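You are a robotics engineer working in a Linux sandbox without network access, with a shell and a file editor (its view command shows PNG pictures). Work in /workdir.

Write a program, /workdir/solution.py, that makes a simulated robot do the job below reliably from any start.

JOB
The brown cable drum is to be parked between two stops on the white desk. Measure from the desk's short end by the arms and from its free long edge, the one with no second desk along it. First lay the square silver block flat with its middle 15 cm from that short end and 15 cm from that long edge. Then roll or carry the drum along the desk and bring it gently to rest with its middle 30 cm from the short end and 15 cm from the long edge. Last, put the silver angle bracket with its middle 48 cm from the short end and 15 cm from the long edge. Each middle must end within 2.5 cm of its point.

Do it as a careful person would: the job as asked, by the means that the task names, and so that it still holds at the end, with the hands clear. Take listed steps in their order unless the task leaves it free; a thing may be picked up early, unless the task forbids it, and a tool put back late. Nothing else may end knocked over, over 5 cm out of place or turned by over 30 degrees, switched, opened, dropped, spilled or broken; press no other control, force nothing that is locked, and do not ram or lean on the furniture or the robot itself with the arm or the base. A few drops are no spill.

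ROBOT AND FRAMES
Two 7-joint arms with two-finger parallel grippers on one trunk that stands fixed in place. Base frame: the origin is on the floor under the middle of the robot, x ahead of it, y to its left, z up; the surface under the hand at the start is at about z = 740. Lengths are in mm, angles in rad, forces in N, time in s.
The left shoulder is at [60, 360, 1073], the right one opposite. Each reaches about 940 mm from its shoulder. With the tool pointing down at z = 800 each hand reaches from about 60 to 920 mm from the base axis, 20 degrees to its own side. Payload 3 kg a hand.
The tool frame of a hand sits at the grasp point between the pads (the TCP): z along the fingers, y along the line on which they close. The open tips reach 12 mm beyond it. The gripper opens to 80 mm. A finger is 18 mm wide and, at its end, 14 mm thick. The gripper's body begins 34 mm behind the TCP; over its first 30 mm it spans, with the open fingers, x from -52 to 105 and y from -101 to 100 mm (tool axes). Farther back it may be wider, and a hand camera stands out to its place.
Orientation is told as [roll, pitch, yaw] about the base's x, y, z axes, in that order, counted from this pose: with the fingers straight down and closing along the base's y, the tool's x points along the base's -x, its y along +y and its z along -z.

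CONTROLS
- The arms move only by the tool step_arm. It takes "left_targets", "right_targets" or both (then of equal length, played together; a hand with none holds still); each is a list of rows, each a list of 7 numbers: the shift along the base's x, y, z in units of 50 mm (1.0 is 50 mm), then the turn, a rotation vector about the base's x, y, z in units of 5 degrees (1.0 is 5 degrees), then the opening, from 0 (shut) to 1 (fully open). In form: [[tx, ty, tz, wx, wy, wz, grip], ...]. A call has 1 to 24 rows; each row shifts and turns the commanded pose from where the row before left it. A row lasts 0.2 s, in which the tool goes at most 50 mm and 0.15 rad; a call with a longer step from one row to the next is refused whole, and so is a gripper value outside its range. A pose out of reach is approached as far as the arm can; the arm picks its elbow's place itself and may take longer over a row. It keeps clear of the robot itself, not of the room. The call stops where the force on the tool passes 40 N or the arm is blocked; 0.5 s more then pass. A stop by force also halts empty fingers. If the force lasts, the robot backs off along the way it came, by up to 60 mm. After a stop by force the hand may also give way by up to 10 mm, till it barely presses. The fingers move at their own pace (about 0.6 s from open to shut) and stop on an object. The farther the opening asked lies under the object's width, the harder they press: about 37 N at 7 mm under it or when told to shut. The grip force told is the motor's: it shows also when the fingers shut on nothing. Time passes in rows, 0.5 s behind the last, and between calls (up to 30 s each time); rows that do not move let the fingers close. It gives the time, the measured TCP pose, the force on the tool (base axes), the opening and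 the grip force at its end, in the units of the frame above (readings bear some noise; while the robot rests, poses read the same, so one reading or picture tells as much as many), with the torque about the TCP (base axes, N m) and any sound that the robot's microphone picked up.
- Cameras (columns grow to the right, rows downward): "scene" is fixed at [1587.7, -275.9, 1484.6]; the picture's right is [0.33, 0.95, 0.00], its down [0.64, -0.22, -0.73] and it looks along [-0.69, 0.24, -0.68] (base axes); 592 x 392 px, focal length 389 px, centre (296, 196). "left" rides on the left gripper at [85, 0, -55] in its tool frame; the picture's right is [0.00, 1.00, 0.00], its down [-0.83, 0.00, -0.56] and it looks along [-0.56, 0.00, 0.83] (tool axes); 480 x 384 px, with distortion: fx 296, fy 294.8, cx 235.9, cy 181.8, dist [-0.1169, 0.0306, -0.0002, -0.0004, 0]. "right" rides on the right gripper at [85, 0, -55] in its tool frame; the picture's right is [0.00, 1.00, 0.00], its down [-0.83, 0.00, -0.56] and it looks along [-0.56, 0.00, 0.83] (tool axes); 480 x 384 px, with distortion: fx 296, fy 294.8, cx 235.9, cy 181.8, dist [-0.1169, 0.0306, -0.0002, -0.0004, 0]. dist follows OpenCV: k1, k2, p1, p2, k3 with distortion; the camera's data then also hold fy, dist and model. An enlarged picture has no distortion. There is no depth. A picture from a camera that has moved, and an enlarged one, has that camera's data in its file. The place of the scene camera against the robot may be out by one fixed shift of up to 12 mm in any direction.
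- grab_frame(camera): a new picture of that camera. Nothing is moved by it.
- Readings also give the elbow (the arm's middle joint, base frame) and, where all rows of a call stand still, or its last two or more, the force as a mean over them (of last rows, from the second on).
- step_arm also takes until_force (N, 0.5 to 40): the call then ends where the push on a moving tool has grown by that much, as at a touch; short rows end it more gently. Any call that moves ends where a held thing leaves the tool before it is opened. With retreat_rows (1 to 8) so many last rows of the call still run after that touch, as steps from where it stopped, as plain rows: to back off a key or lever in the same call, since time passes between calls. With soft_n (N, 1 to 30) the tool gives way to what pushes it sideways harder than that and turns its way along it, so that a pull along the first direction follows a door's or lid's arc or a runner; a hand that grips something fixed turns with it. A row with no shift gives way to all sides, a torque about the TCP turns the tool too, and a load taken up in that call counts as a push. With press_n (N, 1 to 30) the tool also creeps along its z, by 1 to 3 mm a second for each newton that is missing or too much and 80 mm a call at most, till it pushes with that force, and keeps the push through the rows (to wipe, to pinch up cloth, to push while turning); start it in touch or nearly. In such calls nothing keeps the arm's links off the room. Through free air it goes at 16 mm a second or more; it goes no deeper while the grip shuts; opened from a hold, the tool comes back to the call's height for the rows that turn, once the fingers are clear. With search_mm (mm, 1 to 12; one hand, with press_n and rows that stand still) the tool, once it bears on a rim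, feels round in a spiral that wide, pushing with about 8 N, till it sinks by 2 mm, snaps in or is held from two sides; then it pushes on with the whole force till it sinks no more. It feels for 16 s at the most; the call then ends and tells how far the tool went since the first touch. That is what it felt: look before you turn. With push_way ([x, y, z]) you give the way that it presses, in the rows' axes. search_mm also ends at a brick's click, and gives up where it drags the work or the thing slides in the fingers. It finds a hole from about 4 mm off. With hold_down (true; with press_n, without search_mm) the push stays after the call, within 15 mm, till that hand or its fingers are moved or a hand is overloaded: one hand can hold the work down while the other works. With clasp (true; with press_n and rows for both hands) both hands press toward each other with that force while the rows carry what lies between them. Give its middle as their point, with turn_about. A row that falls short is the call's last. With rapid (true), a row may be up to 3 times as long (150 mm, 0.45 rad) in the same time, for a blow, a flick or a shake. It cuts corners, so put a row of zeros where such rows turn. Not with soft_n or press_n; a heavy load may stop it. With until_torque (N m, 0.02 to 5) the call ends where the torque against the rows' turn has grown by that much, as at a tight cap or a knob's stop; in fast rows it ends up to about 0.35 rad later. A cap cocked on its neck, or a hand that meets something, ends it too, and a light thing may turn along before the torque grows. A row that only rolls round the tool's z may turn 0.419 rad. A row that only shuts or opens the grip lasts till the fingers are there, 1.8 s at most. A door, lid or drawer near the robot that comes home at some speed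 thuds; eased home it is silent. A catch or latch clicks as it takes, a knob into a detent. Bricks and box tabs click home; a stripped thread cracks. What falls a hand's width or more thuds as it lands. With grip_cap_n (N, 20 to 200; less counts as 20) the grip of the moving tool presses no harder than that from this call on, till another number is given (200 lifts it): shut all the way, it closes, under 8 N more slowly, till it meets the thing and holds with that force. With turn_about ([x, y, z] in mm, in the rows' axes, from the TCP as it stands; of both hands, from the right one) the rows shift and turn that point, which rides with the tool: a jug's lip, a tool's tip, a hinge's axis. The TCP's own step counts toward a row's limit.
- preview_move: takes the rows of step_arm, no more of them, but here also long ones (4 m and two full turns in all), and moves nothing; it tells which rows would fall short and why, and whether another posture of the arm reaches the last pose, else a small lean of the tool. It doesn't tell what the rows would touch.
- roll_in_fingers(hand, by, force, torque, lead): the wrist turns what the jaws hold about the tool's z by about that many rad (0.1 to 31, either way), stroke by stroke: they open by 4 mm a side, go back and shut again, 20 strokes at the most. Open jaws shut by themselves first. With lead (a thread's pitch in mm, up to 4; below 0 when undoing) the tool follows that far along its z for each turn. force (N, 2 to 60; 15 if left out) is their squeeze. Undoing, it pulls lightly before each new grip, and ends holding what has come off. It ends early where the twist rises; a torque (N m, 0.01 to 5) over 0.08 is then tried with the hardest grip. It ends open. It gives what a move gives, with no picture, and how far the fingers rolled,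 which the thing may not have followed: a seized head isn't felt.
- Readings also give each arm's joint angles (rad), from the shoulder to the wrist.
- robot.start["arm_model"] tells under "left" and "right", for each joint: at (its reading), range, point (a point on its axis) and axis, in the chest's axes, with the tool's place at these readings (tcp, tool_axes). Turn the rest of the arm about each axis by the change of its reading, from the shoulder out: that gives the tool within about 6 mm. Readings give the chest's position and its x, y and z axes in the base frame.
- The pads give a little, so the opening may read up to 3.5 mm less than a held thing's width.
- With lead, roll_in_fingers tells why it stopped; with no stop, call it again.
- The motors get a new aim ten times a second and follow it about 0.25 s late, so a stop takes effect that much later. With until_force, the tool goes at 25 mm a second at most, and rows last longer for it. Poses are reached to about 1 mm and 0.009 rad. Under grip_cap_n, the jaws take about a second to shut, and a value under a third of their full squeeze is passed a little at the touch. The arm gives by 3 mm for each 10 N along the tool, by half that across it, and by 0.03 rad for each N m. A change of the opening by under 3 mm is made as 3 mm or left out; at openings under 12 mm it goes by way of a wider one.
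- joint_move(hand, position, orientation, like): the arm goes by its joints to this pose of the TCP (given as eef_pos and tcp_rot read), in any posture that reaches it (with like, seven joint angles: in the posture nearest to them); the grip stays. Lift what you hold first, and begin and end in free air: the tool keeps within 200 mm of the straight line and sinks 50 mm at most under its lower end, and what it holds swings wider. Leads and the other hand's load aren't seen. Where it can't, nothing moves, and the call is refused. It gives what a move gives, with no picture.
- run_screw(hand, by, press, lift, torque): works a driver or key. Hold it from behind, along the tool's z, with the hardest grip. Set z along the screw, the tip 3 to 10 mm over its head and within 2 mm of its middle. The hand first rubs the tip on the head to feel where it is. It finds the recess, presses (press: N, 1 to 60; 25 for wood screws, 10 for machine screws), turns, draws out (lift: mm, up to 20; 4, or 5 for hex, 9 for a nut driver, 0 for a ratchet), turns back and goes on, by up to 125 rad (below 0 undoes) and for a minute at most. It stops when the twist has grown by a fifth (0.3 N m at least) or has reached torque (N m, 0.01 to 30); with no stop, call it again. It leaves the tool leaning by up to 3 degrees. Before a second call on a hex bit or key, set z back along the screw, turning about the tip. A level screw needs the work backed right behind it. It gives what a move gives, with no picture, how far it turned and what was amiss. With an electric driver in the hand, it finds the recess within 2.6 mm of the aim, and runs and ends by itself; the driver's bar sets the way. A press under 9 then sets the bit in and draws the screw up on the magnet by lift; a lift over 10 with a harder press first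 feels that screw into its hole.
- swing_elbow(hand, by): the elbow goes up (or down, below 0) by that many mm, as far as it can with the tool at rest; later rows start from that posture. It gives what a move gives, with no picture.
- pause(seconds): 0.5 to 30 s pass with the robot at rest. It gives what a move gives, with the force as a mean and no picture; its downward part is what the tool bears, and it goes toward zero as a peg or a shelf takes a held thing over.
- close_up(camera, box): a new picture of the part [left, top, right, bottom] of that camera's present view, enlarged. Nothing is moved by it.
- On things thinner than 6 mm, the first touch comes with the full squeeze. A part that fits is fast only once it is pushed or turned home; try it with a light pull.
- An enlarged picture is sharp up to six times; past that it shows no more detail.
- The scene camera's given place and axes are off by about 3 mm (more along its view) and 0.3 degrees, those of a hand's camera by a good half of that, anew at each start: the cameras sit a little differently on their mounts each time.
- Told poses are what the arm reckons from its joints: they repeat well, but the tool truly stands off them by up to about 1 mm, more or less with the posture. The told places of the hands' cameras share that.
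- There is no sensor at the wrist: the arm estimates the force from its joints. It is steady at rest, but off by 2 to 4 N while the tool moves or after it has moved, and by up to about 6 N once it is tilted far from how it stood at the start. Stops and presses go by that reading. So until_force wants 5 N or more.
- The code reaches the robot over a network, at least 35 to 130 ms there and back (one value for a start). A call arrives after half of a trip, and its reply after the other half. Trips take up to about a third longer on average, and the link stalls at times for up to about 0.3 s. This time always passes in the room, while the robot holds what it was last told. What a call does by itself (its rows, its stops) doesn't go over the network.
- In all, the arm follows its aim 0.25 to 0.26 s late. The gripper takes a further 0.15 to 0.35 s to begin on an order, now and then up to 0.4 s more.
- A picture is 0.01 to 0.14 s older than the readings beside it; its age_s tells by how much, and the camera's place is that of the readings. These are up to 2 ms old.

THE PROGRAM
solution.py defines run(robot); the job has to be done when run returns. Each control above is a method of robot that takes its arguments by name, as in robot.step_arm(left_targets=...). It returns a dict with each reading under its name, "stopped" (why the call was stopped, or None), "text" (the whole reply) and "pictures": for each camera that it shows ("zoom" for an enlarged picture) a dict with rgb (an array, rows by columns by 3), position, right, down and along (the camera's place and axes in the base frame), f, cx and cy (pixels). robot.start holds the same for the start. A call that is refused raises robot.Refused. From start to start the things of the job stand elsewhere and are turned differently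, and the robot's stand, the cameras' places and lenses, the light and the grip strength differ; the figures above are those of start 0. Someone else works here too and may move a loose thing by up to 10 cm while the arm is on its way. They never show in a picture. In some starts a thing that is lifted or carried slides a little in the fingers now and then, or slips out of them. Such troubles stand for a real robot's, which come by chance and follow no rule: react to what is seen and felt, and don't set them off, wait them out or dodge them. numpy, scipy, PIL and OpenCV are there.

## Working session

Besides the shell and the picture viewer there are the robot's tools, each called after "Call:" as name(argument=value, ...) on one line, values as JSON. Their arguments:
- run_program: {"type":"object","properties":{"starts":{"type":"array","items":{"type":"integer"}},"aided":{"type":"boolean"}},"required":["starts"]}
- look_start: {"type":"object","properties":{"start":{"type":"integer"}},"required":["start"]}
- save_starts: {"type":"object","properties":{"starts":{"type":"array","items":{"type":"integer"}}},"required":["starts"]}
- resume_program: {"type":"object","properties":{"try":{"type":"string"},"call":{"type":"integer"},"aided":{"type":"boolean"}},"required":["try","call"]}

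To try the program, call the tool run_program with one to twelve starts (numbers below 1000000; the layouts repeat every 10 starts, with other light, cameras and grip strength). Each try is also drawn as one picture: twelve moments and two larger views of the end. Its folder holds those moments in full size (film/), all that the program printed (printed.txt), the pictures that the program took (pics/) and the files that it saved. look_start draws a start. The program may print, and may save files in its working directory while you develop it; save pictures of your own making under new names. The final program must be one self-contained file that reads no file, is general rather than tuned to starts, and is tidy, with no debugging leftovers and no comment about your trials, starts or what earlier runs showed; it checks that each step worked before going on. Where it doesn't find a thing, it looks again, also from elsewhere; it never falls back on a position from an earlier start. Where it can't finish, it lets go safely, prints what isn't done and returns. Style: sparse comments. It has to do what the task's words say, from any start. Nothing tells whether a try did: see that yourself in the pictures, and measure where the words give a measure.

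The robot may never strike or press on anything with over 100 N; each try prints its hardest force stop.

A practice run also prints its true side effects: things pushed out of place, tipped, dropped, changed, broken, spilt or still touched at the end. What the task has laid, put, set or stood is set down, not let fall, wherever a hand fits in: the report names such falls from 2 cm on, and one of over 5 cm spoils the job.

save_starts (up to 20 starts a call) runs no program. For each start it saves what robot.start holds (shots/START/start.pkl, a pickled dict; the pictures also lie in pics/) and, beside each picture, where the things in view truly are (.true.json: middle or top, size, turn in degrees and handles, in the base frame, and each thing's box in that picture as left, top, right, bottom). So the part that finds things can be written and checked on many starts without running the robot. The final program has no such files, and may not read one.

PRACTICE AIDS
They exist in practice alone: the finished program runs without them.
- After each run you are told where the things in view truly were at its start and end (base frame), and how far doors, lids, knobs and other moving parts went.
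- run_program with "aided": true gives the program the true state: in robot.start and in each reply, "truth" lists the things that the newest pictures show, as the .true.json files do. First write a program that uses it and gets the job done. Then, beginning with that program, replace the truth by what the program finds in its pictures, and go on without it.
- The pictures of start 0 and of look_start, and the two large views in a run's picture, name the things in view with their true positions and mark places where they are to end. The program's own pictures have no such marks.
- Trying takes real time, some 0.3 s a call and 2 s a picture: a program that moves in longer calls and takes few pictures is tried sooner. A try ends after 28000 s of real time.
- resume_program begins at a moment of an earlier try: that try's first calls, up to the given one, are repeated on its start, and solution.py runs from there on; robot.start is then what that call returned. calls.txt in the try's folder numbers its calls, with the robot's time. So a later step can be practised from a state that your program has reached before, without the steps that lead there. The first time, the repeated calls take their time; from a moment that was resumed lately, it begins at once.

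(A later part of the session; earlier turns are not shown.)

```bash
cd /workdir && cat runs/011_start4[27]/notes.txt
```

```text
0 a=-8 -1,2,8 -> t=22.5 26,2,7 | 29,2,9 | 31,2,10 | 33,2,11 | 36,2,13 | 38,2,14 | 39,2,14 | 41,2,15 | 42,2,16 | 43,2,17 | 44,2,17 | 44,2,17 | 45,2,18 | 45,2,18 | 45,2,18 | 45,2,18 | 45,2,18 t=24.5 45,2,18
1 a=-5 -1,2,14 -> t=37.4 30,2,31 | 32,2,33 | 34,2,34 | 36,2,35 | 38,2,36 | 40,2,37 | 42,2,38 | 43,2,39 | 44,2,40 | 45,2,40 | 46,2,41 | 46,2,41 | 47,2,41 | 47,2,41 | 47,2,41 | 47,2,41 | 47,2,41 t=39.4 47,2,41
2 a=-2 -1,2,39 -> t=52.3 10,2,45 | 10,2,45 | 10,2,45 | 10,2,45 | 10,2,45 | 10,2,45 | 10,2,45 | 10,2,45 | 10,2,45 | 10,2,45 | 10,2,45 | 10,2,45 | 10,2,45 | 10,2,45 | 10,2,45 | 10,2,45 | 10,2,45 t=54.3 10,2,45
3 a=6 -1,2,51 -> t=68.4 -21,2,40 | -22,2,39 | -22,2,39 | -22,2,39 | -22,2,39 | -22,2,39 | -22,2,39 | -22,2,39 | -22,2,39 | -22,2,39 | -22,2,39 | -22,2,39 | -22,2,39 | -22,2,39 | -22,2,39 | -22,2,39 | -22,2,39 t=70.4 -22,2,39
4 a=7 0,0,46 -> t=83.4 -10,2,41 | -10,2,41 | -10,2,41 | -10,2,41 | -10,2,41 | -10,2,41 | -10,2,41 | -10,2,41 | -10,2,41 | -10,2,41 | -10,2,41 | -10,2,41 | -10,2,41 | -10,2,41 | -10,2,41 | -10,2,41 | -10,2,41 t=85.4 -10,2,41
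5 a=-7 1,2,33 -> t=98.1 -5,2,30 | -6,2,29 | -6,2,29 | -7,2,29 | -7,2,29 | -7,2,29 | -7,2,29 | -7,2,29 | -7,2,29 | -7,2,29 | -7,2,29 | -7,2,29 | -7,2,29 | -7,2,29 | -7,2,29 | -7,2,29 | -7,2,29 t=100.1 -7,2,29
6 a=5 0,2,34 -> t=112.3 -3,2,32 | -4,2,31 | -5,2,30 | -7,2,30 | -7,2,29 | -8,2,29 | -8,2,29 | -9,2,29 | -9,2,29 | -9,2,29 | -9,2,29 | -9,2,29 | -9,2,29 | -9,2,29 | -9,2,29 | -9,2,29 | -9,2,29 t=114.3 -9,2,29
7 a=2 1,2,30 -> t=126.5 -4,2,26 | -4,2,26 | -4,2,26 | -4,2,26 | -4,2,26 | -4,2,26 | -4,2,26 | -4,2,26 | -4,2,26 | -4,2,26 | -4,2,26 | -4,2,26 | -4,2,26 | -4,2,26 | -4,2,26 | -4,2,26 | -4,2,26 t=128.5 -4,2,26
8 a=1 1,2,27 -> t=140.7 -13,2,20 | -13,2,20 | -13,2,20 | -13,2,20 | -13,2,20 | -13,2,20 | -13,2,20 | -13,2,20 | -13,2,20 | -13,2,20 | -13,2,20 | -13,2,20 | -13,2,20 | -13,2,20 | -13,2,20 | -13,2,20 | -13,2,20 t=142.7 -13,2,20
9 a=-4 1,2,16 -> t=155.1 34,2,35 | 36,2,36 | 37,2,37 | 39,2,38 | 40,2,39 | 41,2,39 | 43,2,40 | 43,2,40 | 44,2,41 | 44,2,41 | 44,2,41 | 44,2,41 | 44,2,41 | 44,2,41 | 44,2,41 | 44,2,41 | 44,2,41 t=157.1 44,2,41
10 a=2 0,1,44 -> t=169.9 7,2,48 | 7,2,48 | 7,2,48 | 7,2,48 | 7,2,48 | 7,2,48 | 7,2,48 | 7,2,48 | 7,2,48 | 7,2,48 | 7,2,48 | 7,2,48 | 7,2,48 | 7,2,48 | 7,2,48 | 7,2,48 | 7,2,48 t=171.9 7,2,48
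11 a=-2 -1,0,46 -> t=185.8 -21,2,35 | -21,2,35 | -21,2,35 | -21,2,35 | -21,2,35 | -21,2,35 | -21,2,35 | -21,2,35 | -21,2,35 | -21,2,35 | -21,2,35 | -21,2,35 | -21,2,35 | -21,2,35 | -21,2,35 | -21,2,35 | -21,2,35 t=187.8 -21,2,35
0 a=8 0,2,7 -> t=23.8 -27,2,9 | -31,2,11 | -35,2,13 | -39,2,15 | -42,2,17 | -44,2,18 | -46,2,19 | -47,2,20 | -47,2,20 | -47,2,20 | -47,2,20 | -47,2,20 | -47,2,20 | -47,2,20 | -47,2,20 | -47,2,20 | -47,2,20 t=26.4 -47,2,20
1 a=-0 1,1,20 -> t=42.9 -28,2,37 | -31,2,39 | -34,2,40 | -37,2,42 | -38,2,43 | -40,2,44 | -40,2,44 | -40,2,44 | -40,2,44 | -40,2,44 | -40,2,44 | -40,2,44 | -40,2,44 | -40,2,44 | -40,2,44 | -40,2,44 | -40,2,44 t=45.6 -40,2,44
2 a=-5 0,2,49 -> t=60.2 26,2,34 | 29,2,32 | 32,2,31 | 33,2,30 | 34,2,29 | 35,2,29 | 35,2,29 | 35,2,29 | 35,2,29 | 35,2,29 | 35,2,29 | 35,2,29 | 35,2,29 | 35,2,29 | 35,2,29 | 35,2,29 | 35,2,29 t=63.1 35,2,29
3 a=-7 -1,2,36 -> t=77.7 -6,2,39 | -6,2,39 | -6,2,39 | -6,2,39 | -6,2,39 | -6,2,39 | -6,2,39 | -6,2,39 | -6,2,39 | -6,2,39 | -6,2,39 | -6,2,39 | -6,2,39 | -6,2,39 | -6,2,39 | -6,2,39 | -6,2,39 t=80.4 -6,2,39
4 a=-2 0,1,42 -> t=93.0 -19,2,53 | -20,2,54 | -21,2,54 | -22,2,54 | -22,2,54 | -22,2,54 | -22,2,54 | -22,2,54 | -22,2,54 | -22,2,54 | -22,2,54 | -22,2,54 | -22,2,54 | -22,2,54 | -22,2,54 | -22,2,54 | -22,2,54 t=95.8 -22,2,54
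5 a=8 2,1,47 -> t=109.3 23,2,34 | 23,2,34 | 22,2,35 | 22,2,35 | 21,2,36 | 19,2,37 | 17,2,38 | 16,2,38 | 15,2,39 | 15,2,39 | 15,2,39 | 15,2,39 | 15,2,39 | 15,2,39 | 15,2,39 | 15,2,39 | 15,2,39 t=112.0 15,2,39
6 a=4 -0,2,35 -> t=125.1 -7,2,39 | -7,2,39 | -7,2,39 | -7,2,39 | -7,2,39 | -7,2,39 | -7,2,39 | -7,2,39 | -7,2,39 | -7,2,39 | -7,2,39 | -7,2,39 | -7,2,39 | -7,2,39 | -7,2,39 | -7,2,39 | -7,2,39 t=127.8 -7,2,39
7 a=1 0,2,38 -> t=140.4 -9,2,43 | -9,2,43 | -9,2,43 | -9,2,43 | -9,2,43 | -9,2,43 | -9,2,43 | -9,2,43 | -9,2,43 | -9,2,43 | -9,2,43 | -9,2,43 | -9,2,43 | -9,2,43 | -9,2,43 | -9,2,43 | -9,2,43 t=143.1 -9,2,43
8 a=8 0,2,34 -> t=156.3 -1,2,35 | -1,2,35 | -1,2,35 | -1,2,35 | -1,2,35 | -1,2,35 | -1,2,35 | -1,2,35 | -1,2,35 | -1,2,35 | -1,2,35 | -1,2,35 | -1,2,35 | -1,2,35 | -1,2,35 | -1,2,35 | -1,2,35 t=159.0 -1,2,35
9 a=-1 0,2,36 -> t=171.8 -6,2,39 | -6,2,39 | -6,2,39 | -6,2,39 | -6,2,39 | -6,2,39 | -6,2,39 | -6,2,39 | -6,2,39 | -6,2,39 | -6,2,39 | -6,2,39 | -6,2,39 | -6,2,39 | -6,2,39 | -6,2,39 | -6,2,39 t=174.5 -6,2,39
10 a=1 0,2,38 -> t=187.1 -7,2,42 | -7,2,42 | -7,2,42 | -7,2,42 | -7,2,42 | -7,2,42 | -7,2,42 | -7,2,42 | -7,2,42 | -7,2,42 | -7,2,42 | -7,2,42 | -7,2,42 | -7,2,42 | -7,2,42 | -7,2,42 | -7,2,42 t=189.8 -7,2,42
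11 a=-8 -1,2,50 -> t=204.6 23,2,36 | 25,2,35 | 27,2,34 | 28,2,34 | 28,2,34 | 28,2,34 | 28,2,34 | 28,2,34 | 28,2,34 | 28,2,34 | 28,2,34 | 28,2,34 | 28,2,34 | 28,2,34 | 28,2,34 | 28,2,34 | 28,2,34 t=207.3 28,2,34
```

```bash
cd /workdir/dev && ls -la && cat build.sh && wc -l p*.py && cat p1_geom.py
```

```text
total 3316
drwxr-xr-x 2 agent agent    4096 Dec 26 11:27 .
drwxr-xr-x 7 agent agent    4096 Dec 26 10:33 ..
-rwxr-xr-x 1 agent agent     272 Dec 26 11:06 build.sh
-rw-r--r-- 1 agent agent     622 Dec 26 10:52 common.py
-rw-r--r-- 1 agent agent     831 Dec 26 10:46 data.py
-rw-r--r-- 1 agent agent    2891 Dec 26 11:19 dbg_tail.py
-rw-r--r-- 1 agent agent    1594 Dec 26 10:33 exp_base.py
-rw-r--r-- 1 agent agent    2220 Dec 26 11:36 exp_rel.py
-rw-r--r-- 1 agent agent     687 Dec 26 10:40 mont.py
-rw-r--r-- 1 agent agent 3216978 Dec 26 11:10 ov.png
-rw-r--r-- 1 agent agent    1257 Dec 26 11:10 ov.py
-rw-r--r-- 1 agent agent    7651 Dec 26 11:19 p1_geom.py
-rw-r--r-- 1 agent agent    7456 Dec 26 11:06 p2_vision.py
-rw-r--r-- 1 agent agent    7078 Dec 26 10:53 p2b_find.py
-rw-r--r-- 1 agent agent    5182 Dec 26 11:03 p3_arm.py
-rw-r--r-- 1 agent agent    6916 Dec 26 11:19 p4_plan.py
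-rw-r--r-- 1 agent agent    5855 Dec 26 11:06 p5_rig.py
-rw-r--r-- 1 agent agent   15087 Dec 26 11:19 p6_job.py
-rw-r--r-- 1 agent agent    1641 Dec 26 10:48 t_arm.py
-rw-r--r-- 1 agent agent     410 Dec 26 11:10 t_core.py
-rw-r--r-- 1 agent agent    1099 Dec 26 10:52 t_d2.py
-rw-r--r-- 1 agent agent     991 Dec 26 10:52 t_d3.py
-rw-r--r-- 1 agent agent     668 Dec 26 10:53 t_d4.py
-rw-r--r-- 1 agent agent    1980 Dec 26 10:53 t_desk.py
-rw-r--r-- 1 agent agent     922 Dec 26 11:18 t_dist.py
-rw-r--r-- 1 agent agent     302 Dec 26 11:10 t_dr.py
-rw-r--r-- 1 agent agent    1611 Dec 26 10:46 t_fit.py
-rw-r--r-- 1 agent agent     570 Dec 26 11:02 t_p2.py
-rw-r--r-- 1 agent agent     497 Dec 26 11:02 t_p3.py
-rw-r--r-- 1 agent agent     881 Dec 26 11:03 t_p4.py
-rw-r--r-- 1 agent agent    1462 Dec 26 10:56 t_plan.py
-rw-r--r-- 1 agent agent    1139 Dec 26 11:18 t_rad.py
-rw-r--r-- 1 agent agent     529 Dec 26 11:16 t_tr.py
-rw-r--r-- 1 agent agent     427 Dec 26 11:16 t_tr2.py
-rw-r--r-- 1 agent agent     743 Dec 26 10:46 t_vis.py
#!/bin/bash
cd /workdir/dev
cat p1_geom.py p2_vision.py p2b_find.py p3_arm.py p4_plan.py p5_rig.py p6_job.py > ../solution.py
[ "$1" = dbg ] && cat dbg_tail.py >> ../solution.py
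python -c "import ast;ast.parse(open('/workdir/solution.py').read())" && wc -l ../solution.py
  220 p1_geom.py
  161 p2_vision.py
  147 p2b_find.py
   99 p3_arm.py
  154 p4_plan.py
  124 p5_rig.py
  316 p6_job.py
 1221 total
"""Park the cable drum between the silver block and the angle bracket on the white desk."""
import heapq
import itertools
from dataclasses import dataclass, replace

import cv2
import numpy as np
from scipy import ndimage
from scipy.spatial.transform import Rotation

DESK_Z = 740.0
GOALS = {"block": (150, 150), "drum": (300, 150), "bracket": (480, 150)}  # from short end, long edge
TOLERANCE = 25.0
HANDS = ("left", "right")
UP = np.array([0.0, 0.0, 1.0])
TOOL_DOWN = np.diag([-1.0, 1.0, -1.0])


class Trouble(Exception):
    """A step did not work out."""


# ---------------------------------------------------------------- geometry
# A pose is [x, y, z, roll, pitch, yaw]; most functions also take arrays of poses.

def norm(v):
    return np.linalg.norm(v, axis=-1)


def unit(v):
    return v / np.maximum(norm(v), 1e-9)[..., None]


def dot(a, b):
    return np.sum(a * b, axis=-1)


def wrap(angle, period=2 * np.pi):
    return (angle + period / 2) % period - period / 2


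def grid(*axes):
    return np.stack(np.meshgrid(*axes, indexing="ij"), -1).reshape(-1, len(axes)).astype(float)


def heading(yaw):
    return np.stack([np.cos(yaw), np.sin(yaw)], -1)


def turned(points, yaw):
    c, s = np.cos(yaw), np.sin(yaw)
    x, y, z = np.moveaxis(np.asarray(points, float), -1, 0)
    return np.stack(np.broadcast_arrays(c * x - s * y, s * x + c * y, z), -1)


def tool_axes(pose):
    turns = Rotation.from_euler("xyz", pose.reshape(-1, 6)[:, 3:]).as_matrix()
    return turns.reshape(pose.shape[:-1] + (3, 3)) @ TOOL_DOWN


def from_tool(pose, points):
    return pose[..., None, :3] + points @ np.swapaxes(tool_axes(pose), -1, -2)


def to_tool(pose, points):
    return (points - pose[..., None, :3]) @ tool_axes(pose)


def raised(pose, height):
    return pose + np.array([0, 0, height, 0, 0, 0.0])


def backed_off(pose, distance):
    """The pose drawn back along the fingers, within the upright plane between the pads."""
    pose = pose.copy()
    pose[..., :3] -= distance * tool_axes(pose * (1, 1, 1, 0, 1, 1))[..., 2]
    return pose


def between(start, end, count):
    return start + np.multiply.outer(np.linspace(0, 1, count), end - start)


def travel(start, end):
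    """Length of a move, with a turn counted as the way of the hand's rim."""
    step = end - start
    return norm(step[..., :3]) + 110 * norm(step[..., 3:])


def box_corners(box):
    return grid(*np.transpose(box))


def box_skin(box, spacing):
    lo, hi = np.array(box, float)
    points = grid(*[np.linspace(a, b, int(np.ceil((b - a) / spacing)) + 1) for a, b in zip(lo, hi)])
    return points[(np.isclose(points, lo) | np.isclose(points, hi)).any(1)]


def box_distance(points, box):
    lo, hi = np.array(box, float)
    gap = np.maximum(lo - points, points - hi)
    return norm(np.maximum(gap, 0)) + np.minimum(gap.max(-1), 0)


# ---------------------------------------------------------------- the things
# Own frames: the origin is on the desk under the thing's middle, z is up.

class BoxShape:
    """A part made of boxes. It looks the same again after a turn by `period`."""

    channel, search_step = "grey", 2.5

    def __init__(self, boxes, period):
        self.boxes, self.period = np.array(boxes, float), period
        self.skin = np.vstack([box_skin(box, 15) for box in self.boxes])
        self.height = self.skin[:, 2].max()
        self.radius = norm(self.skin[:, :2]).max()
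        self.points, self.tangents = self._edges()

    def distance(self, points):
        return np.min([box_distance(points, box) for box in self.boxes], 0)

    def _edges(self):
        points, tangents = [], []
        for box in self.boxes:
            for a, b in itertools.combinations(box_corners(box), 2):
                if np.count_nonzero(a != b) == 1 and norm(b - a) > 5:
                    n = int(round(norm(b - a) / 5))
                    points += list(a + np.outer((np.arange(n) + 0.5) / n, b - a))
                    tangents += [unit(b - a)] * n
        points, first = np.unique(np.round(points, 3), axis=0, return_index=True)
        return points, np.array(tangents)[first]

    def shown(self, eye):
        """Weight of each edge point as seen from `eye`: 0 if hidden, less where it meets the desk."""
        way = eye - self.points
        way = np.where(np.abs(way) < 1e-6, 1e-6, way)
        weight = np.where(self.points[:, 2] < 0.5, 0.3, 1.0)
        for lo, hi in self.boxes:
            a, b = (lo + 0.05 - self.points) / way, (hi - 0.05 - self.points) / way
            enter, leave = np.minimum(a, b).max(1), np.maximum(a, b).min(1)
            weight = weight * ~((enter < leave) & (leave > 0))
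        return weight


class DrumShape:
    """Two flanges on a core, standing on their rims; it rolls along its own x."""

    channel, search_step, period = "brown", 7.0, np.pi
    radius, core, half_width, flange, height = 98.0, 74.0, 31.5, 4.0, 196.0

    def __init__(self):
        inner = self.half_width - self.flange
        angle, y = grid(np.arange(40) * np.pi / 20, (-self.half_width, -inner, inner, self.half_width)).T
        self.outward = np.stack([np.cos(angle), 0 * y, np.sin(angle)], 1)
        self.inside = np.abs(y) == inner
        self.facing = np.outer(np.sign(y) * np.where(self.inside, -1, 1), (0, 1, 0))
        self.tangents = np.cross(self.outward, (0, 1, 0))
        self.points = self.radius * self.outward + np.outer(y, (0, 1, 0)) + self.radius * UP
        self.skin = np.vstack([k * self.radius * self.outward[::m] + np.outer(y[::m], (0, 1, 0))
                               for k, m in ((1, 1), (0.6, 3))]) + self.radius * UP

    def distance(self, points):
        gap = np.stack([np.hypot(points[..., 0], points[..., 2] - self.radius) - self.radius,
                        np.abs(points[..., 1]) - self.half_width], -1)
        return norm(np.maximum(gap, 0)) + np.minimum(gap.max(-1), 0)

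    def shown(self, eye):
        """The flanges' outlines, less what the other flange and the core cover."""
        way = eye - self.points
        outline = dot(way, self.outward) * dot(way, self.facing) < 0
        other = -np.sign(self.points[:, 1]) * self.half_width
        share = (other - self.points[:, 1]) / np.where(np.abs(way[:, 1]) < 1e-6, 1e-6, way[:, 1])
        crossing = self.points + share[:, None] * way
        covered = (np.hypot(crossing[:, 0], crossing[:, 2] - self.radius) < self.radius) & (share < 1)
        through_core = dot(unit(way * (1, 0, 1)), self.outward) < -np.sqrt(1 - (self.core / self.radius) ** 2)
        return 1.0 * (outline & ~(covered & (share > 0)) & ~(through_core & self.inside))


BLOCK = BoxShape([[(-19.3, -19.3, 0), (19.3, 19.3, 16)]], np.pi / 2)
BRACKET = BoxShape([[(-25, -15, 0), (25, 15, 3)], [(-25, -15, 3), (-22, 15, 50)]], 2 * np.pi)
DRUM = DrumShape()
OTHER = BoxShape([[(-32, -32, 0), (32, 32, 22)]], np.pi / 2)  # stands in for whatever else lies about
SHAPES = {"block": BLOCK, "drum": DRUM, "bracket": BRACKET}


@dataclass(frozen=True)
class Thing:
    shape: object
    x: float
    y: float
    yaw: float = 0.0
    score: float = 0.0

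    @property
    def xy(self):
        return np.array([self.x, self.y])

    @property
    def foot(self):
        return np.array([self.x, self.y, DESK_Z])

    @property
    def middle(self):
        return self.foot + self.shape.height / 2 * UP

    def to_world(self, points):
        return turned(points, self.yaw) + self.foot

    def to_own(self, points):
        return turned(points - self.foot, -self.yaw)

    def skin(self):
        return self.to_world(self.shape.skin)

    def distance(self, points):
        return self.shape.distance(self.to_own(points))
```

```bash
cd /workdir/dev && cat p5_rig.py p6_job.py
```

```text
# ---------------------------------------------------------------- the robot

BRISK, GENTLE, CREEP = 42.0, 16.0, 3.5  # top speeds, in mm a row
CUBE = box_corners([(-1, -1, -1), (1, 1, 1)])


def for_hand(pose, arm):
    """A pose given for the left hand, mirrored if the arm is the right one."""
    return np.asarray(pose, float) * (1, arm.side, 1, arm.side, 1, arm.side)


def rows_through(poses, opening):
    turns = Rotation.from_euler("xyz", poses[:, 3:])
    spins = np.degrees((turns[1:] * turns[:-1].inv()).as_rotvec())
    return np.c_[np.diff(poses[:, :3], axis=0) / 50, spins / 5, np.full(len(spins), opening / 80)].tolist()


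class Rig:
    """The controls, with the latest readings."""

    def __init__(self, robot):
        self.robot, self.reading = robot, robot.start
        self.arms = {hand: Arm(hand, robot.start) for hand in HANDS}
        self.first_poses = {hand: self.pose(hand) for hand in HANDS}
        self.openings = dict.fromkeys(HANDS, 80.0)

    def pose(self, hand):
        """The measured pose, its yaw counted on past a half turn as the joints stand."""
        pose = np.r_[self.reading[hand + "_eef_pos"], self.reading[hand + "_tcp_rot"]]
        joints = self.reading[hand + "_joint angles"]
        wound = self.arms[hand].side * (joints[6] - joints[0] - joints[2])
        pose[5] = wound + wrap(pose[5] - wound)
        return pose

    def width(self, hand):
        return self.reading[hand + "_gripper_width"]

    def follow(self, paths, speed, **stops):
        """Run each hand smoothly through its waypoints; returns why it was stopped, or None."""
        paths = {hand: np.vstack([self.pose(hand), path]) for hand, path in paths.items()}
        marks = {}
        for hand, path in paths.items():
            steps = np.diff(path, axis=0)
            marks[hand] = np.r_[0, np.cumsum(np.maximum(norm(steps[:, :3]), 330 * norm(steps[:, 3:])) + 1e-6)]
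        rows = 1.5 * max(mark[-1] for mark in marks.values()) / speed
        calls = int(np.ceil(rows / 24))
        time = np.linspace(0, 1, max(int(np.ceil(rows / calls)), 2) + 1)
        for call in range(calls):
            shares, targets = (call + 3 * time ** 2 - 2 * time ** 3) / calls, {}
            for hand, path in paths.items():
                poses = np.transpose([np.interp(shares * marks[hand][-1], marks[hand], part) for part in path.T])
                targets[hand + "_targets"] = rows_through(poses, self.openings[hand])
            self.reading = self.robot.step_arm(**targets, **stops)
            if self.reading["stopped"]:
                break
        return self.reading["stopped"]

    def move(self, paths, speed=BRISK):
        stopped = self.follow(paths, speed)
        if stopped:
            raise Trouble(f"a move was stopped ({stopped})")
        for hand, path in paths.items():
            if travel(self.pose(hand), path[-1]) > 15:
                raise Trouble(f"the {hand} hand fell short of its aim")

    def grip(self, hand, opening):
        self.openings[hand] = opening
        self.reading = self.robot.step_arm(**{hand + "_targets": [[0, 0, 0, 0, 0, 0, opening / 80]] * 4})

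    def cruise(self, goals):
        """Take empty hands up clear of the drum and across to these poses."""
        for hand in goals:
            if self.pose(hand)[2] < CRUISE_Z - 10:
                self.move({hand: between(self.pose(hand), self.arms[hand].above(self.pose(hand)), 2)})
        paths = {hand: self.arms[hand].drawn_in(between(self.pose(hand), goal, 12))[1:]
                 for hand, goal in goals.items() if travel(self.pose(hand), goal) > 5}
        if paths:
            self.move(paths)

    def spread(self, pose):
        self.cruise({hand: for_hand(pose, arm) for hand, arm in self.arms.items()})

    def send(self, arm, pose):
        """Bring one hand to a pose at cruising height, once the other is out of its way."""
        self.cruise({hand: for_hand(PARK, other) for hand, other in self.arms.items() if other is not arm})
        self.cruise({arm.hand: pose})

    def camera(self, name, pose=None):
        """The camera as it stands now, or as it would with its hand at a pose."""
        camera = Camera(self.robot.start["pictures"][name])
        if name in HANDS:
            first, pose = self.first_poses[name], self.pose(name) if pose is None else pose
            camera.eye = from_tool(pose, to_tool(first, camera.eye[None]))[0]
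            camera.axes = camera.axes @ tool_axes(first) @ tool_axes(pose).T
        return camera

    def fingers(self, hand, pose):
        return [from_tool(pose, box_corners(box)) for box in finger_boxes(self.width(hand))]

    def covers(self, camera):
        """The parts of the robot that may be in a camera's way."""
        covers = []
        for hand, arm in self.arms.items():
            pose = self.pose(hand)
            covers += self.fingers(hand, pose)
            if hand != camera:
                covers.append(from_tool(pose, 1.1 * HAND_SKIN))
                covers += [middle + radius * CUBE for middle, radius in zip(*arm.links(pose))]
        return covers

    def look(self, name, covers=(), around=None, radius=0):
        """A new view; enlarged, if a ball round a point fills only a part of the picture."""
        camera = self.camera(name)
        share = 1 if around is None else max(2 * radius * camera.px_per_mm(around) / camera.size[1], 1 / 6)
        if share > 0.8:
            picture = self.robot.grab_frame(camera=name)["pictures"][name]
        else:
            half = share * camera.size / 2
            middle = np.clip(camera.project(around), half, camera.size - half)
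            box = np.r_[middle - half, middle + half].round().astype(int).tolist()
            picture = self.robot.close_up(camera=name, box=box)["pictures"]["zoom"]
        return View(picture, self.covers(name) + list(covers))


# ---------------------------------------------------------------- the job

OUTLOOKS = [  # of the left hand; the first two are always used, the rest while something is missing
    (430, 300, DESK_Z + 440, 0, 0.44, 0),
    (600, 250, DESK_Z + 410, 0, 0.1, 0),
    (720, 330, DESK_Z + 330, 0, 0.1, -0.9),
    (520, 300, DESK_Z + 440, 0, 0.2, 0.7),
    (420, 200, DESK_Z + 380, 0, 0.6, -0.3),
]
RIM = 5.0  # the measures count from the flat top, a little inside the desk's outline
RECOGNISED, STILL_THERE = 0.62, 0.42  # least fit scores for a new place and for the known one
STRIDES = {BLOCK: 250, DRUM: 130, BRACKET: 250}  # way between two checks of the hold
WELL_LAID, LEFT_ALONE = 10.0, 19.0  # a thing is laid again if farther off at first, or later


class Job:
    def __init__(self, robot):
        self.rig = Rig(robot)
        self.desk, self.desk_measured = None, False
        self.things, self.clutter = {}, []
        self.laid = dict.fromkeys(GOALS, 0)
        self.handling = None

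    def goal(self, name):
        return self.desk.point(np.add(GOALS[name], RIM))

    def miss(self, name):
        return norm(self.things[name].xy - self.goal(name)) if name in self.things else np.inf

    def open_steps(self):
        order = list(GOALS)
        settled = [self.laid[name] > 1 or any(self.laid[later] for later in order[i + 1:])
                   for i, name in enumerate(order)]
        return [name for name, calm in zip(order, settled) if self.miss(name) > (LEFT_ALONE if calm else WELL_LAID)]

    # -- seeing

    def screens(self, camera, points):
        """The drum, if it stands between the camera and these points."""
        drum = self.things.get("drum")
        if drum and drum.distance(points.mean(0)) > 0 and drum.distance(between(points, camera.eye, 40)).min() < 4:
            return [drum.skin()]
        return []

    def sees(self, name, thing):
        camera, points = self.rig.camera(name), thing.skin()
        shown = camera.share_shown(points, self.rig.covers(name) + self.screens(camera, points))
        return norm(camera.eye - thing.middle) < 750 and shown > (0.65 if thing.shape is DRUM else 0.85)

    def view_of(self, name, thing):
        screens = self.screens(self.rig.camera(name), thing.skin())
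        return self.rig.look(name, screens, thing.middle, thing.shape.radius + 45)

    def viewpoints(self, points):
        """Poses high over the desk that show the points from different sides, the nearest first."""
        options, target, taken = [], points.mean(0), []
        settings = grid((CRUISE_Z + 20, CRUISE_Z + 120), (-0.15, 0.2), np.radians(range(-135, 136, 45)))
        for arm, (z, pitch, yaw) in itertools.product(self.rig.arms.values(), settings):
            pose = np.array([0, 0, z, 0, pitch, yaw])
            camera = self.rig.camera(arm.hand, pose)
            pose[:2] = (target - camera.on_plane(camera.size * (0.5, 0.38), target[2]))[:2]
            if arm.room(pose) > 10:
                options.append((travel(self.rig.pose(arm.hand), pose), arm, pose))
        for _, arm, pose in sorted(options, key=lambda option: option[0]):
            camera = self.rig.camera(arm.hand, pose)
            covers = self.rig.fingers(arm.hand, pose) + self.screens(camera, points)
            if all(norm(camera.eye - eye) > 120 for eye in taken) and camera.share_shown(points, covers) > 0.95:
                taken.append(camera.eye)
                yield arm, pose

    def close_views(self, thing, moves):
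        """Views of a thing: first from where the hands are, then from up to `moves` other places."""
        views = [self.view_of(hand, thing) for hand in HANDS if self.sees(hand, thing)]
        if views:
            yield views
        for arm, pose in itertools.islice(self.viewpoints(thing.skin()), moves):
            self.rig.send(arm, pose)
            yield [self.view_of(arm.hand, thing)]

    def refit(self, name, views):
        known = self.things[name]
        fit = fit_shape(views, known.shape, known.xy, 30)
        unmoved = norm(fit.xy - known.xy) < 8 and abs(wrap(fit.yaw - known.yaw, known.shape.period)) < 0.2
        found = fit.score > (STILL_THERE if unmoved else RECOGNISED)
        if found:
            self.things[name] = fit
        return found

    def confirm(self, name):
        if not any(self.refit(name, views) for views in self.close_views(self.things[name], 2)):
            raise Trouble(f"the {name} is not where it was expected")

    def glance(self, hand, names):
        """Check on those of these things that the hand's camera has in view."""
        for name in names:
            if self.sees(hand, self.things[name]) and not self.refit(name, [self.view_of(hand, self.things[name])]):
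                raise Trouble(f"the {name} is no longer where it was")

    def identify(self, xy, moves):
        """Fit the small parts to a spot on the desk; keeps the best place seen for each."""
        for views in self.close_views(Thing(OTHER, *xy), moves):
            fits = {name: fit_shape(views, SHAPES[name], xy, 35) for name in ("block", "bracket")}
            name = max(fits, key=lambda key: fits[key].score)
            if fits[name].score > (self.things[name].score if name in self.things else RECOGNISED):
                self.things[name] = fits[name]
                return

    def take_stock(self, views, scene):
        drums = [drum for drum in (find_drum(view, self.desk) for view in views + [scene]) if drum]
        if "drum" not in self.things and drums:
            drum = max(drums, key=lambda fit: fit.score)
            for closer in self.close_views(drum, 2):
                fit = fit_shape(closer, DRUM, drum.xy, 105)
                if fit.score > RECOGNISED:
                    self.things["drum"] = fit
                    break
        covers = [self.things["drum"]] if "drum" in self.things else []
        seen = [spot for view in views + [scene] for spot in find_spots(view, self.desk, covers)]
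        spots = []
        for xy, strength in sorted(seen, key=lambda spot: -spot[1]):
            if strength > 30 and len(spots) < 8 and all(norm(xy - other) > 45 for other, _ in spots):
                spots.append((xy, strength))

        def unexplained(least):
            return [xy for xy, strength in spots if strength > least
                    and all(thing.distance(np.r_[xy, DESK_Z + 10]) > 30 for thing in self.things.values())]

        for xy in unexplained(45):
            self.identify(xy, 0)
        for xy in unexplained(0):
            if not {"block", "bracket"} <= set(self.things):
                self.identify(xy, 2)
        self.clutter = [Thing(OTHER, *xy) for xy in unexplained(62)]

    def measure_desk(self, views):
        """Take both edges anew from above the corner."""
        edges = self.desk.point([(0, 0), (120, 0), (240, 0), (0, 120), (0, 240), (240, 240)])
        for arm, pose in self.viewpoints(np.c_[edges, np.full(len(edges), DESK_Z)]):
            if self.desk.holds(self.rig.camera(arm.hand, pose).eye[:2], 20):
                self.rig.send(arm, pose)
                desk = refine_desk(self.desk, views + [self.rig.look(arm.hand)])
                if desk:
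                    self.desk, self.desk_measured = desk, True
                    return
        self.desk = None
        raise Trouble("the desk's corner could not be measured")

    def survey(self):
        """Look over the desk from more and more places until all three things are found."""
        self.things, views = {}, []
        for pose in OUTLOOKS:
            self.rig.spread(pose)
            views += [self.rig.look(hand) for hand in HANDS]
            if len(views) > 2:
                scene = self.rig.look("scene")
                self.desk = self.desk or find_desk(views, scene)
                if self.desk:
                    self.take_stock(views[-4:], scene)
            if len(self.things) == len(GOALS):
                break
        if not self.desk:
            raise Trouble("the white desk was not found")
        if not self.desk_measured:
            self.measure_desk(views)

    # -- deciding

    def plan(self, things, name, xy):
        obstacles = [thing for other, thing in things.items() if other != name] + self.clutter
        return plan_transfer(list(self.rig.arms.values()), things[name], xy, obstacles, self.desk)

    def plan_steps(self, things, names):
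        """Transfers for as many of the steps as can be done in order."""
        plans = []
        for name in names:
            plan = self.plan(things, name, self.goal(name))
            if not plan:
                break
            plans.append(plan)
            things = {**things, name: plan.target}
        return plans

    def next_move(self, names):
        """The next step's transfer or, if a step is blocked, one that makes way for it."""
        plans = self.plan_steps(self.things, names)
        if len(plans) < len(names):
            blocked = names[len(plans)]
            places = np.array([self.things[blocked].xy, self.goal(blocked)])
            movers = [name for name in self.things if norm(self.things[name].xy - places).min() < 260]
            movers.sort(key=lambda name: (name not in names, name == "drum"))
            for name, distance, way in itertools.product(movers, (90, 170, 260), np.arange(8) * np.pi / 4):
                xy = self.things[name].xy + distance * heading(self.desk.yaw + way)
                aside = self.desk.holds(xy, SHAPES[name].radius + 30) and self.plan(self.things, name, xy)
                if aside and len(self.plan_steps({**self.things, name: aside.target}, names)) > len(plans):
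                    return name, aside
        if not plans:
            raise Trouble(f"there is no safe way to bring the {names[0]} to its point")
        return names[0], plans[0]

    # -- acting

    def line_up(self, name, plan):
        """Bring the open hand just over the thing; returns the pose to grip it in, or None if things have moved."""
        rig, hand, before = self.rig, plan.arm.hand, dict(self.things)
        ready = backed_off(plan.pick, APPROACH)

        def undisturbed():
            return all(norm(thing.xy - before[key].xy) < 8
                       and abs(wrap(thing.yaw - before[key].yaw, thing.shape.period)) < 0.12
                       for key, thing in self.things.items())

        rig.openings[hand] = plan.grip.opening
        rig.send(plan.arm, plan.arm.above(ready))
        self.glance(hand, list(self.things))
        if not undisturbed():
            return None
        rig.move({hand: [ready]})
        self.glance(hand, [name])
        if not undisturbed():
            return None
        thing = self.things[name]
        turn = wrap(thing.yaw - plan.source.yaw, thing.shape.period)
        pick = plan.pick + (0, 0, 0, 0, 0, turn)
        pick[:3] = thing.foot + turned(plan.pick[:3] - plan.source.foot, turn)
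        rig.move({hand: [backed_off(pick, APPROACH)]}, GENTLE)
        return pick

    def check_hold(self, name, plan, pick):
        """Feel that the thing is in the fingers, and see that the heavy drum has not slid down in them."""
        rig, hand, thing = self.rig, plan.arm.hand, self.things[name]
        if not plan.grip.widths[0] < rig.width(hand) < plan.grip.widths[1]:
            raise Trouble(f"the {name} is not in the fingers")
        pose = rig.pose(hand)
        if thing.shape is DRUM and pose[2] > pick[2] + LIFT / 2:
            view, foot = rig.look(hand), from_tool(pose, to_tool(pick, thing.foot[None]))[0]
            eye, fits = view.eye, {}
            for slide in (0, 8, 16, 24):
                view.eye = eye - (foot[2] - slide - DESK_Z) * UP
                fits[slide] = fit_shape([view], DRUM, foot[:2], 21, thing.yaw + pose[5] - pick[5])
            slide = max(fits, key=lambda key: fits[key].score)
            if slide > LIFT / 2:
                raise Trouble(f"the {name} has slid down in the fingers")

    def lower(self, plan):
        """Lower the load till the desk bears it; an early touch has to be felt twice."""
        rig, hand = self.rig, plan.arm.hand
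        for _ in range(4):
            before = rig.pose(hand)
            rig.follow({hand: [raised(before, plan.place[2] - 12 - before[2])]}, CREEP, until_force=6)
            if not plan.place[2] + 3 < rig.pose(hand)[2] < before[2] - 2:
                break

    def let_go(self):
        """Set down what the hand may hold, open it and draw it back."""
        rig, plan, self.handling = self.rig, self.handling, None
        if plan:
            hand = plan.arm.hand
            if rig.openings[hand] == 0 and rig.width(hand) > plan.grip.widths[0]:
                self.lower(plan)
                rig.grip(hand, plan.grip.opening)
            rig.follow({hand: [backed_off(rig.pose(hand), APPROACH)]}, GENTLE)
            if rig.openings[hand] == 0:
                rig.grip(hand, plan.grip.opening)

    def carry_out(self, name, plan):
        rig, hand = self.rig, plan.arm.hand
        pick = self.line_up(name, plan)
        if pick is None:
            return
        self.handling = plan
        rig.follow({hand: [pick]}, GENTLE, until_force=10)
        if travel(rig.pose(hand), pick) > 6:
            raise Trouble(f"the fingers did not get round the {name}")
        rig.grip(hand, 0)
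        self.check_hold(name, plan, pick)
        for start, end in itertools.pairwise((pick, raised(pick, LIFT)) + plan.route[1:]):
            for stop in between(start, end, int(travel(start, end) / STRIDES[plan.source.shape]) + 2)[1:]:
                rig.move({hand: [stop]}, GENTLE)
                self.check_hold(name, plan, pick)
        self.let_go()
        self.things[name] = replace(plan.target, score=0)
        self.confirm(name)
        if self.miss(name) < TOLERANCE:
            self.laid[name] += 1
        print(f"The {name} stands {self.miss(name):.0f} mm from its point.")

    def advance(self):
        """Do the next thing that is due; True once everything is seen to be in its place."""
        if not self.things or self.open_steps()[:1] == [name for name in GOALS if name not in self.things][:1] != []:
            self.survey()
        if not self.open_steps():
            for name in reversed(GOALS):
                self.confirm(name)
        steps = self.open_steps()
        if steps and steps[0] not in self.things:
            raise Trouble(f"the {steps[0]} was not found")
        if steps:
            self.carry_out(*self.next_move(list(itertools.takewhile(self.things.__contains__, steps))))
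        return not steps


def run(robot):
    job, troubles = Job(robot), 0
    for _ in range(30):
        try:
            if job.advance():
                break
        except (Trouble, robot.Refused) as trouble:
            print(f"Looking again: {trouble}.")
            job.let_go()
            job.things, troubles = {}, troubles + 1
            if troubles >= 10:
                break
    job.rig.spread(PARK)
    undone = [name for name in GOALS if job.miss(name) > TOLERANCE]
    print("Not done: " + ", ".join(undone) if undone else "Done.")
```

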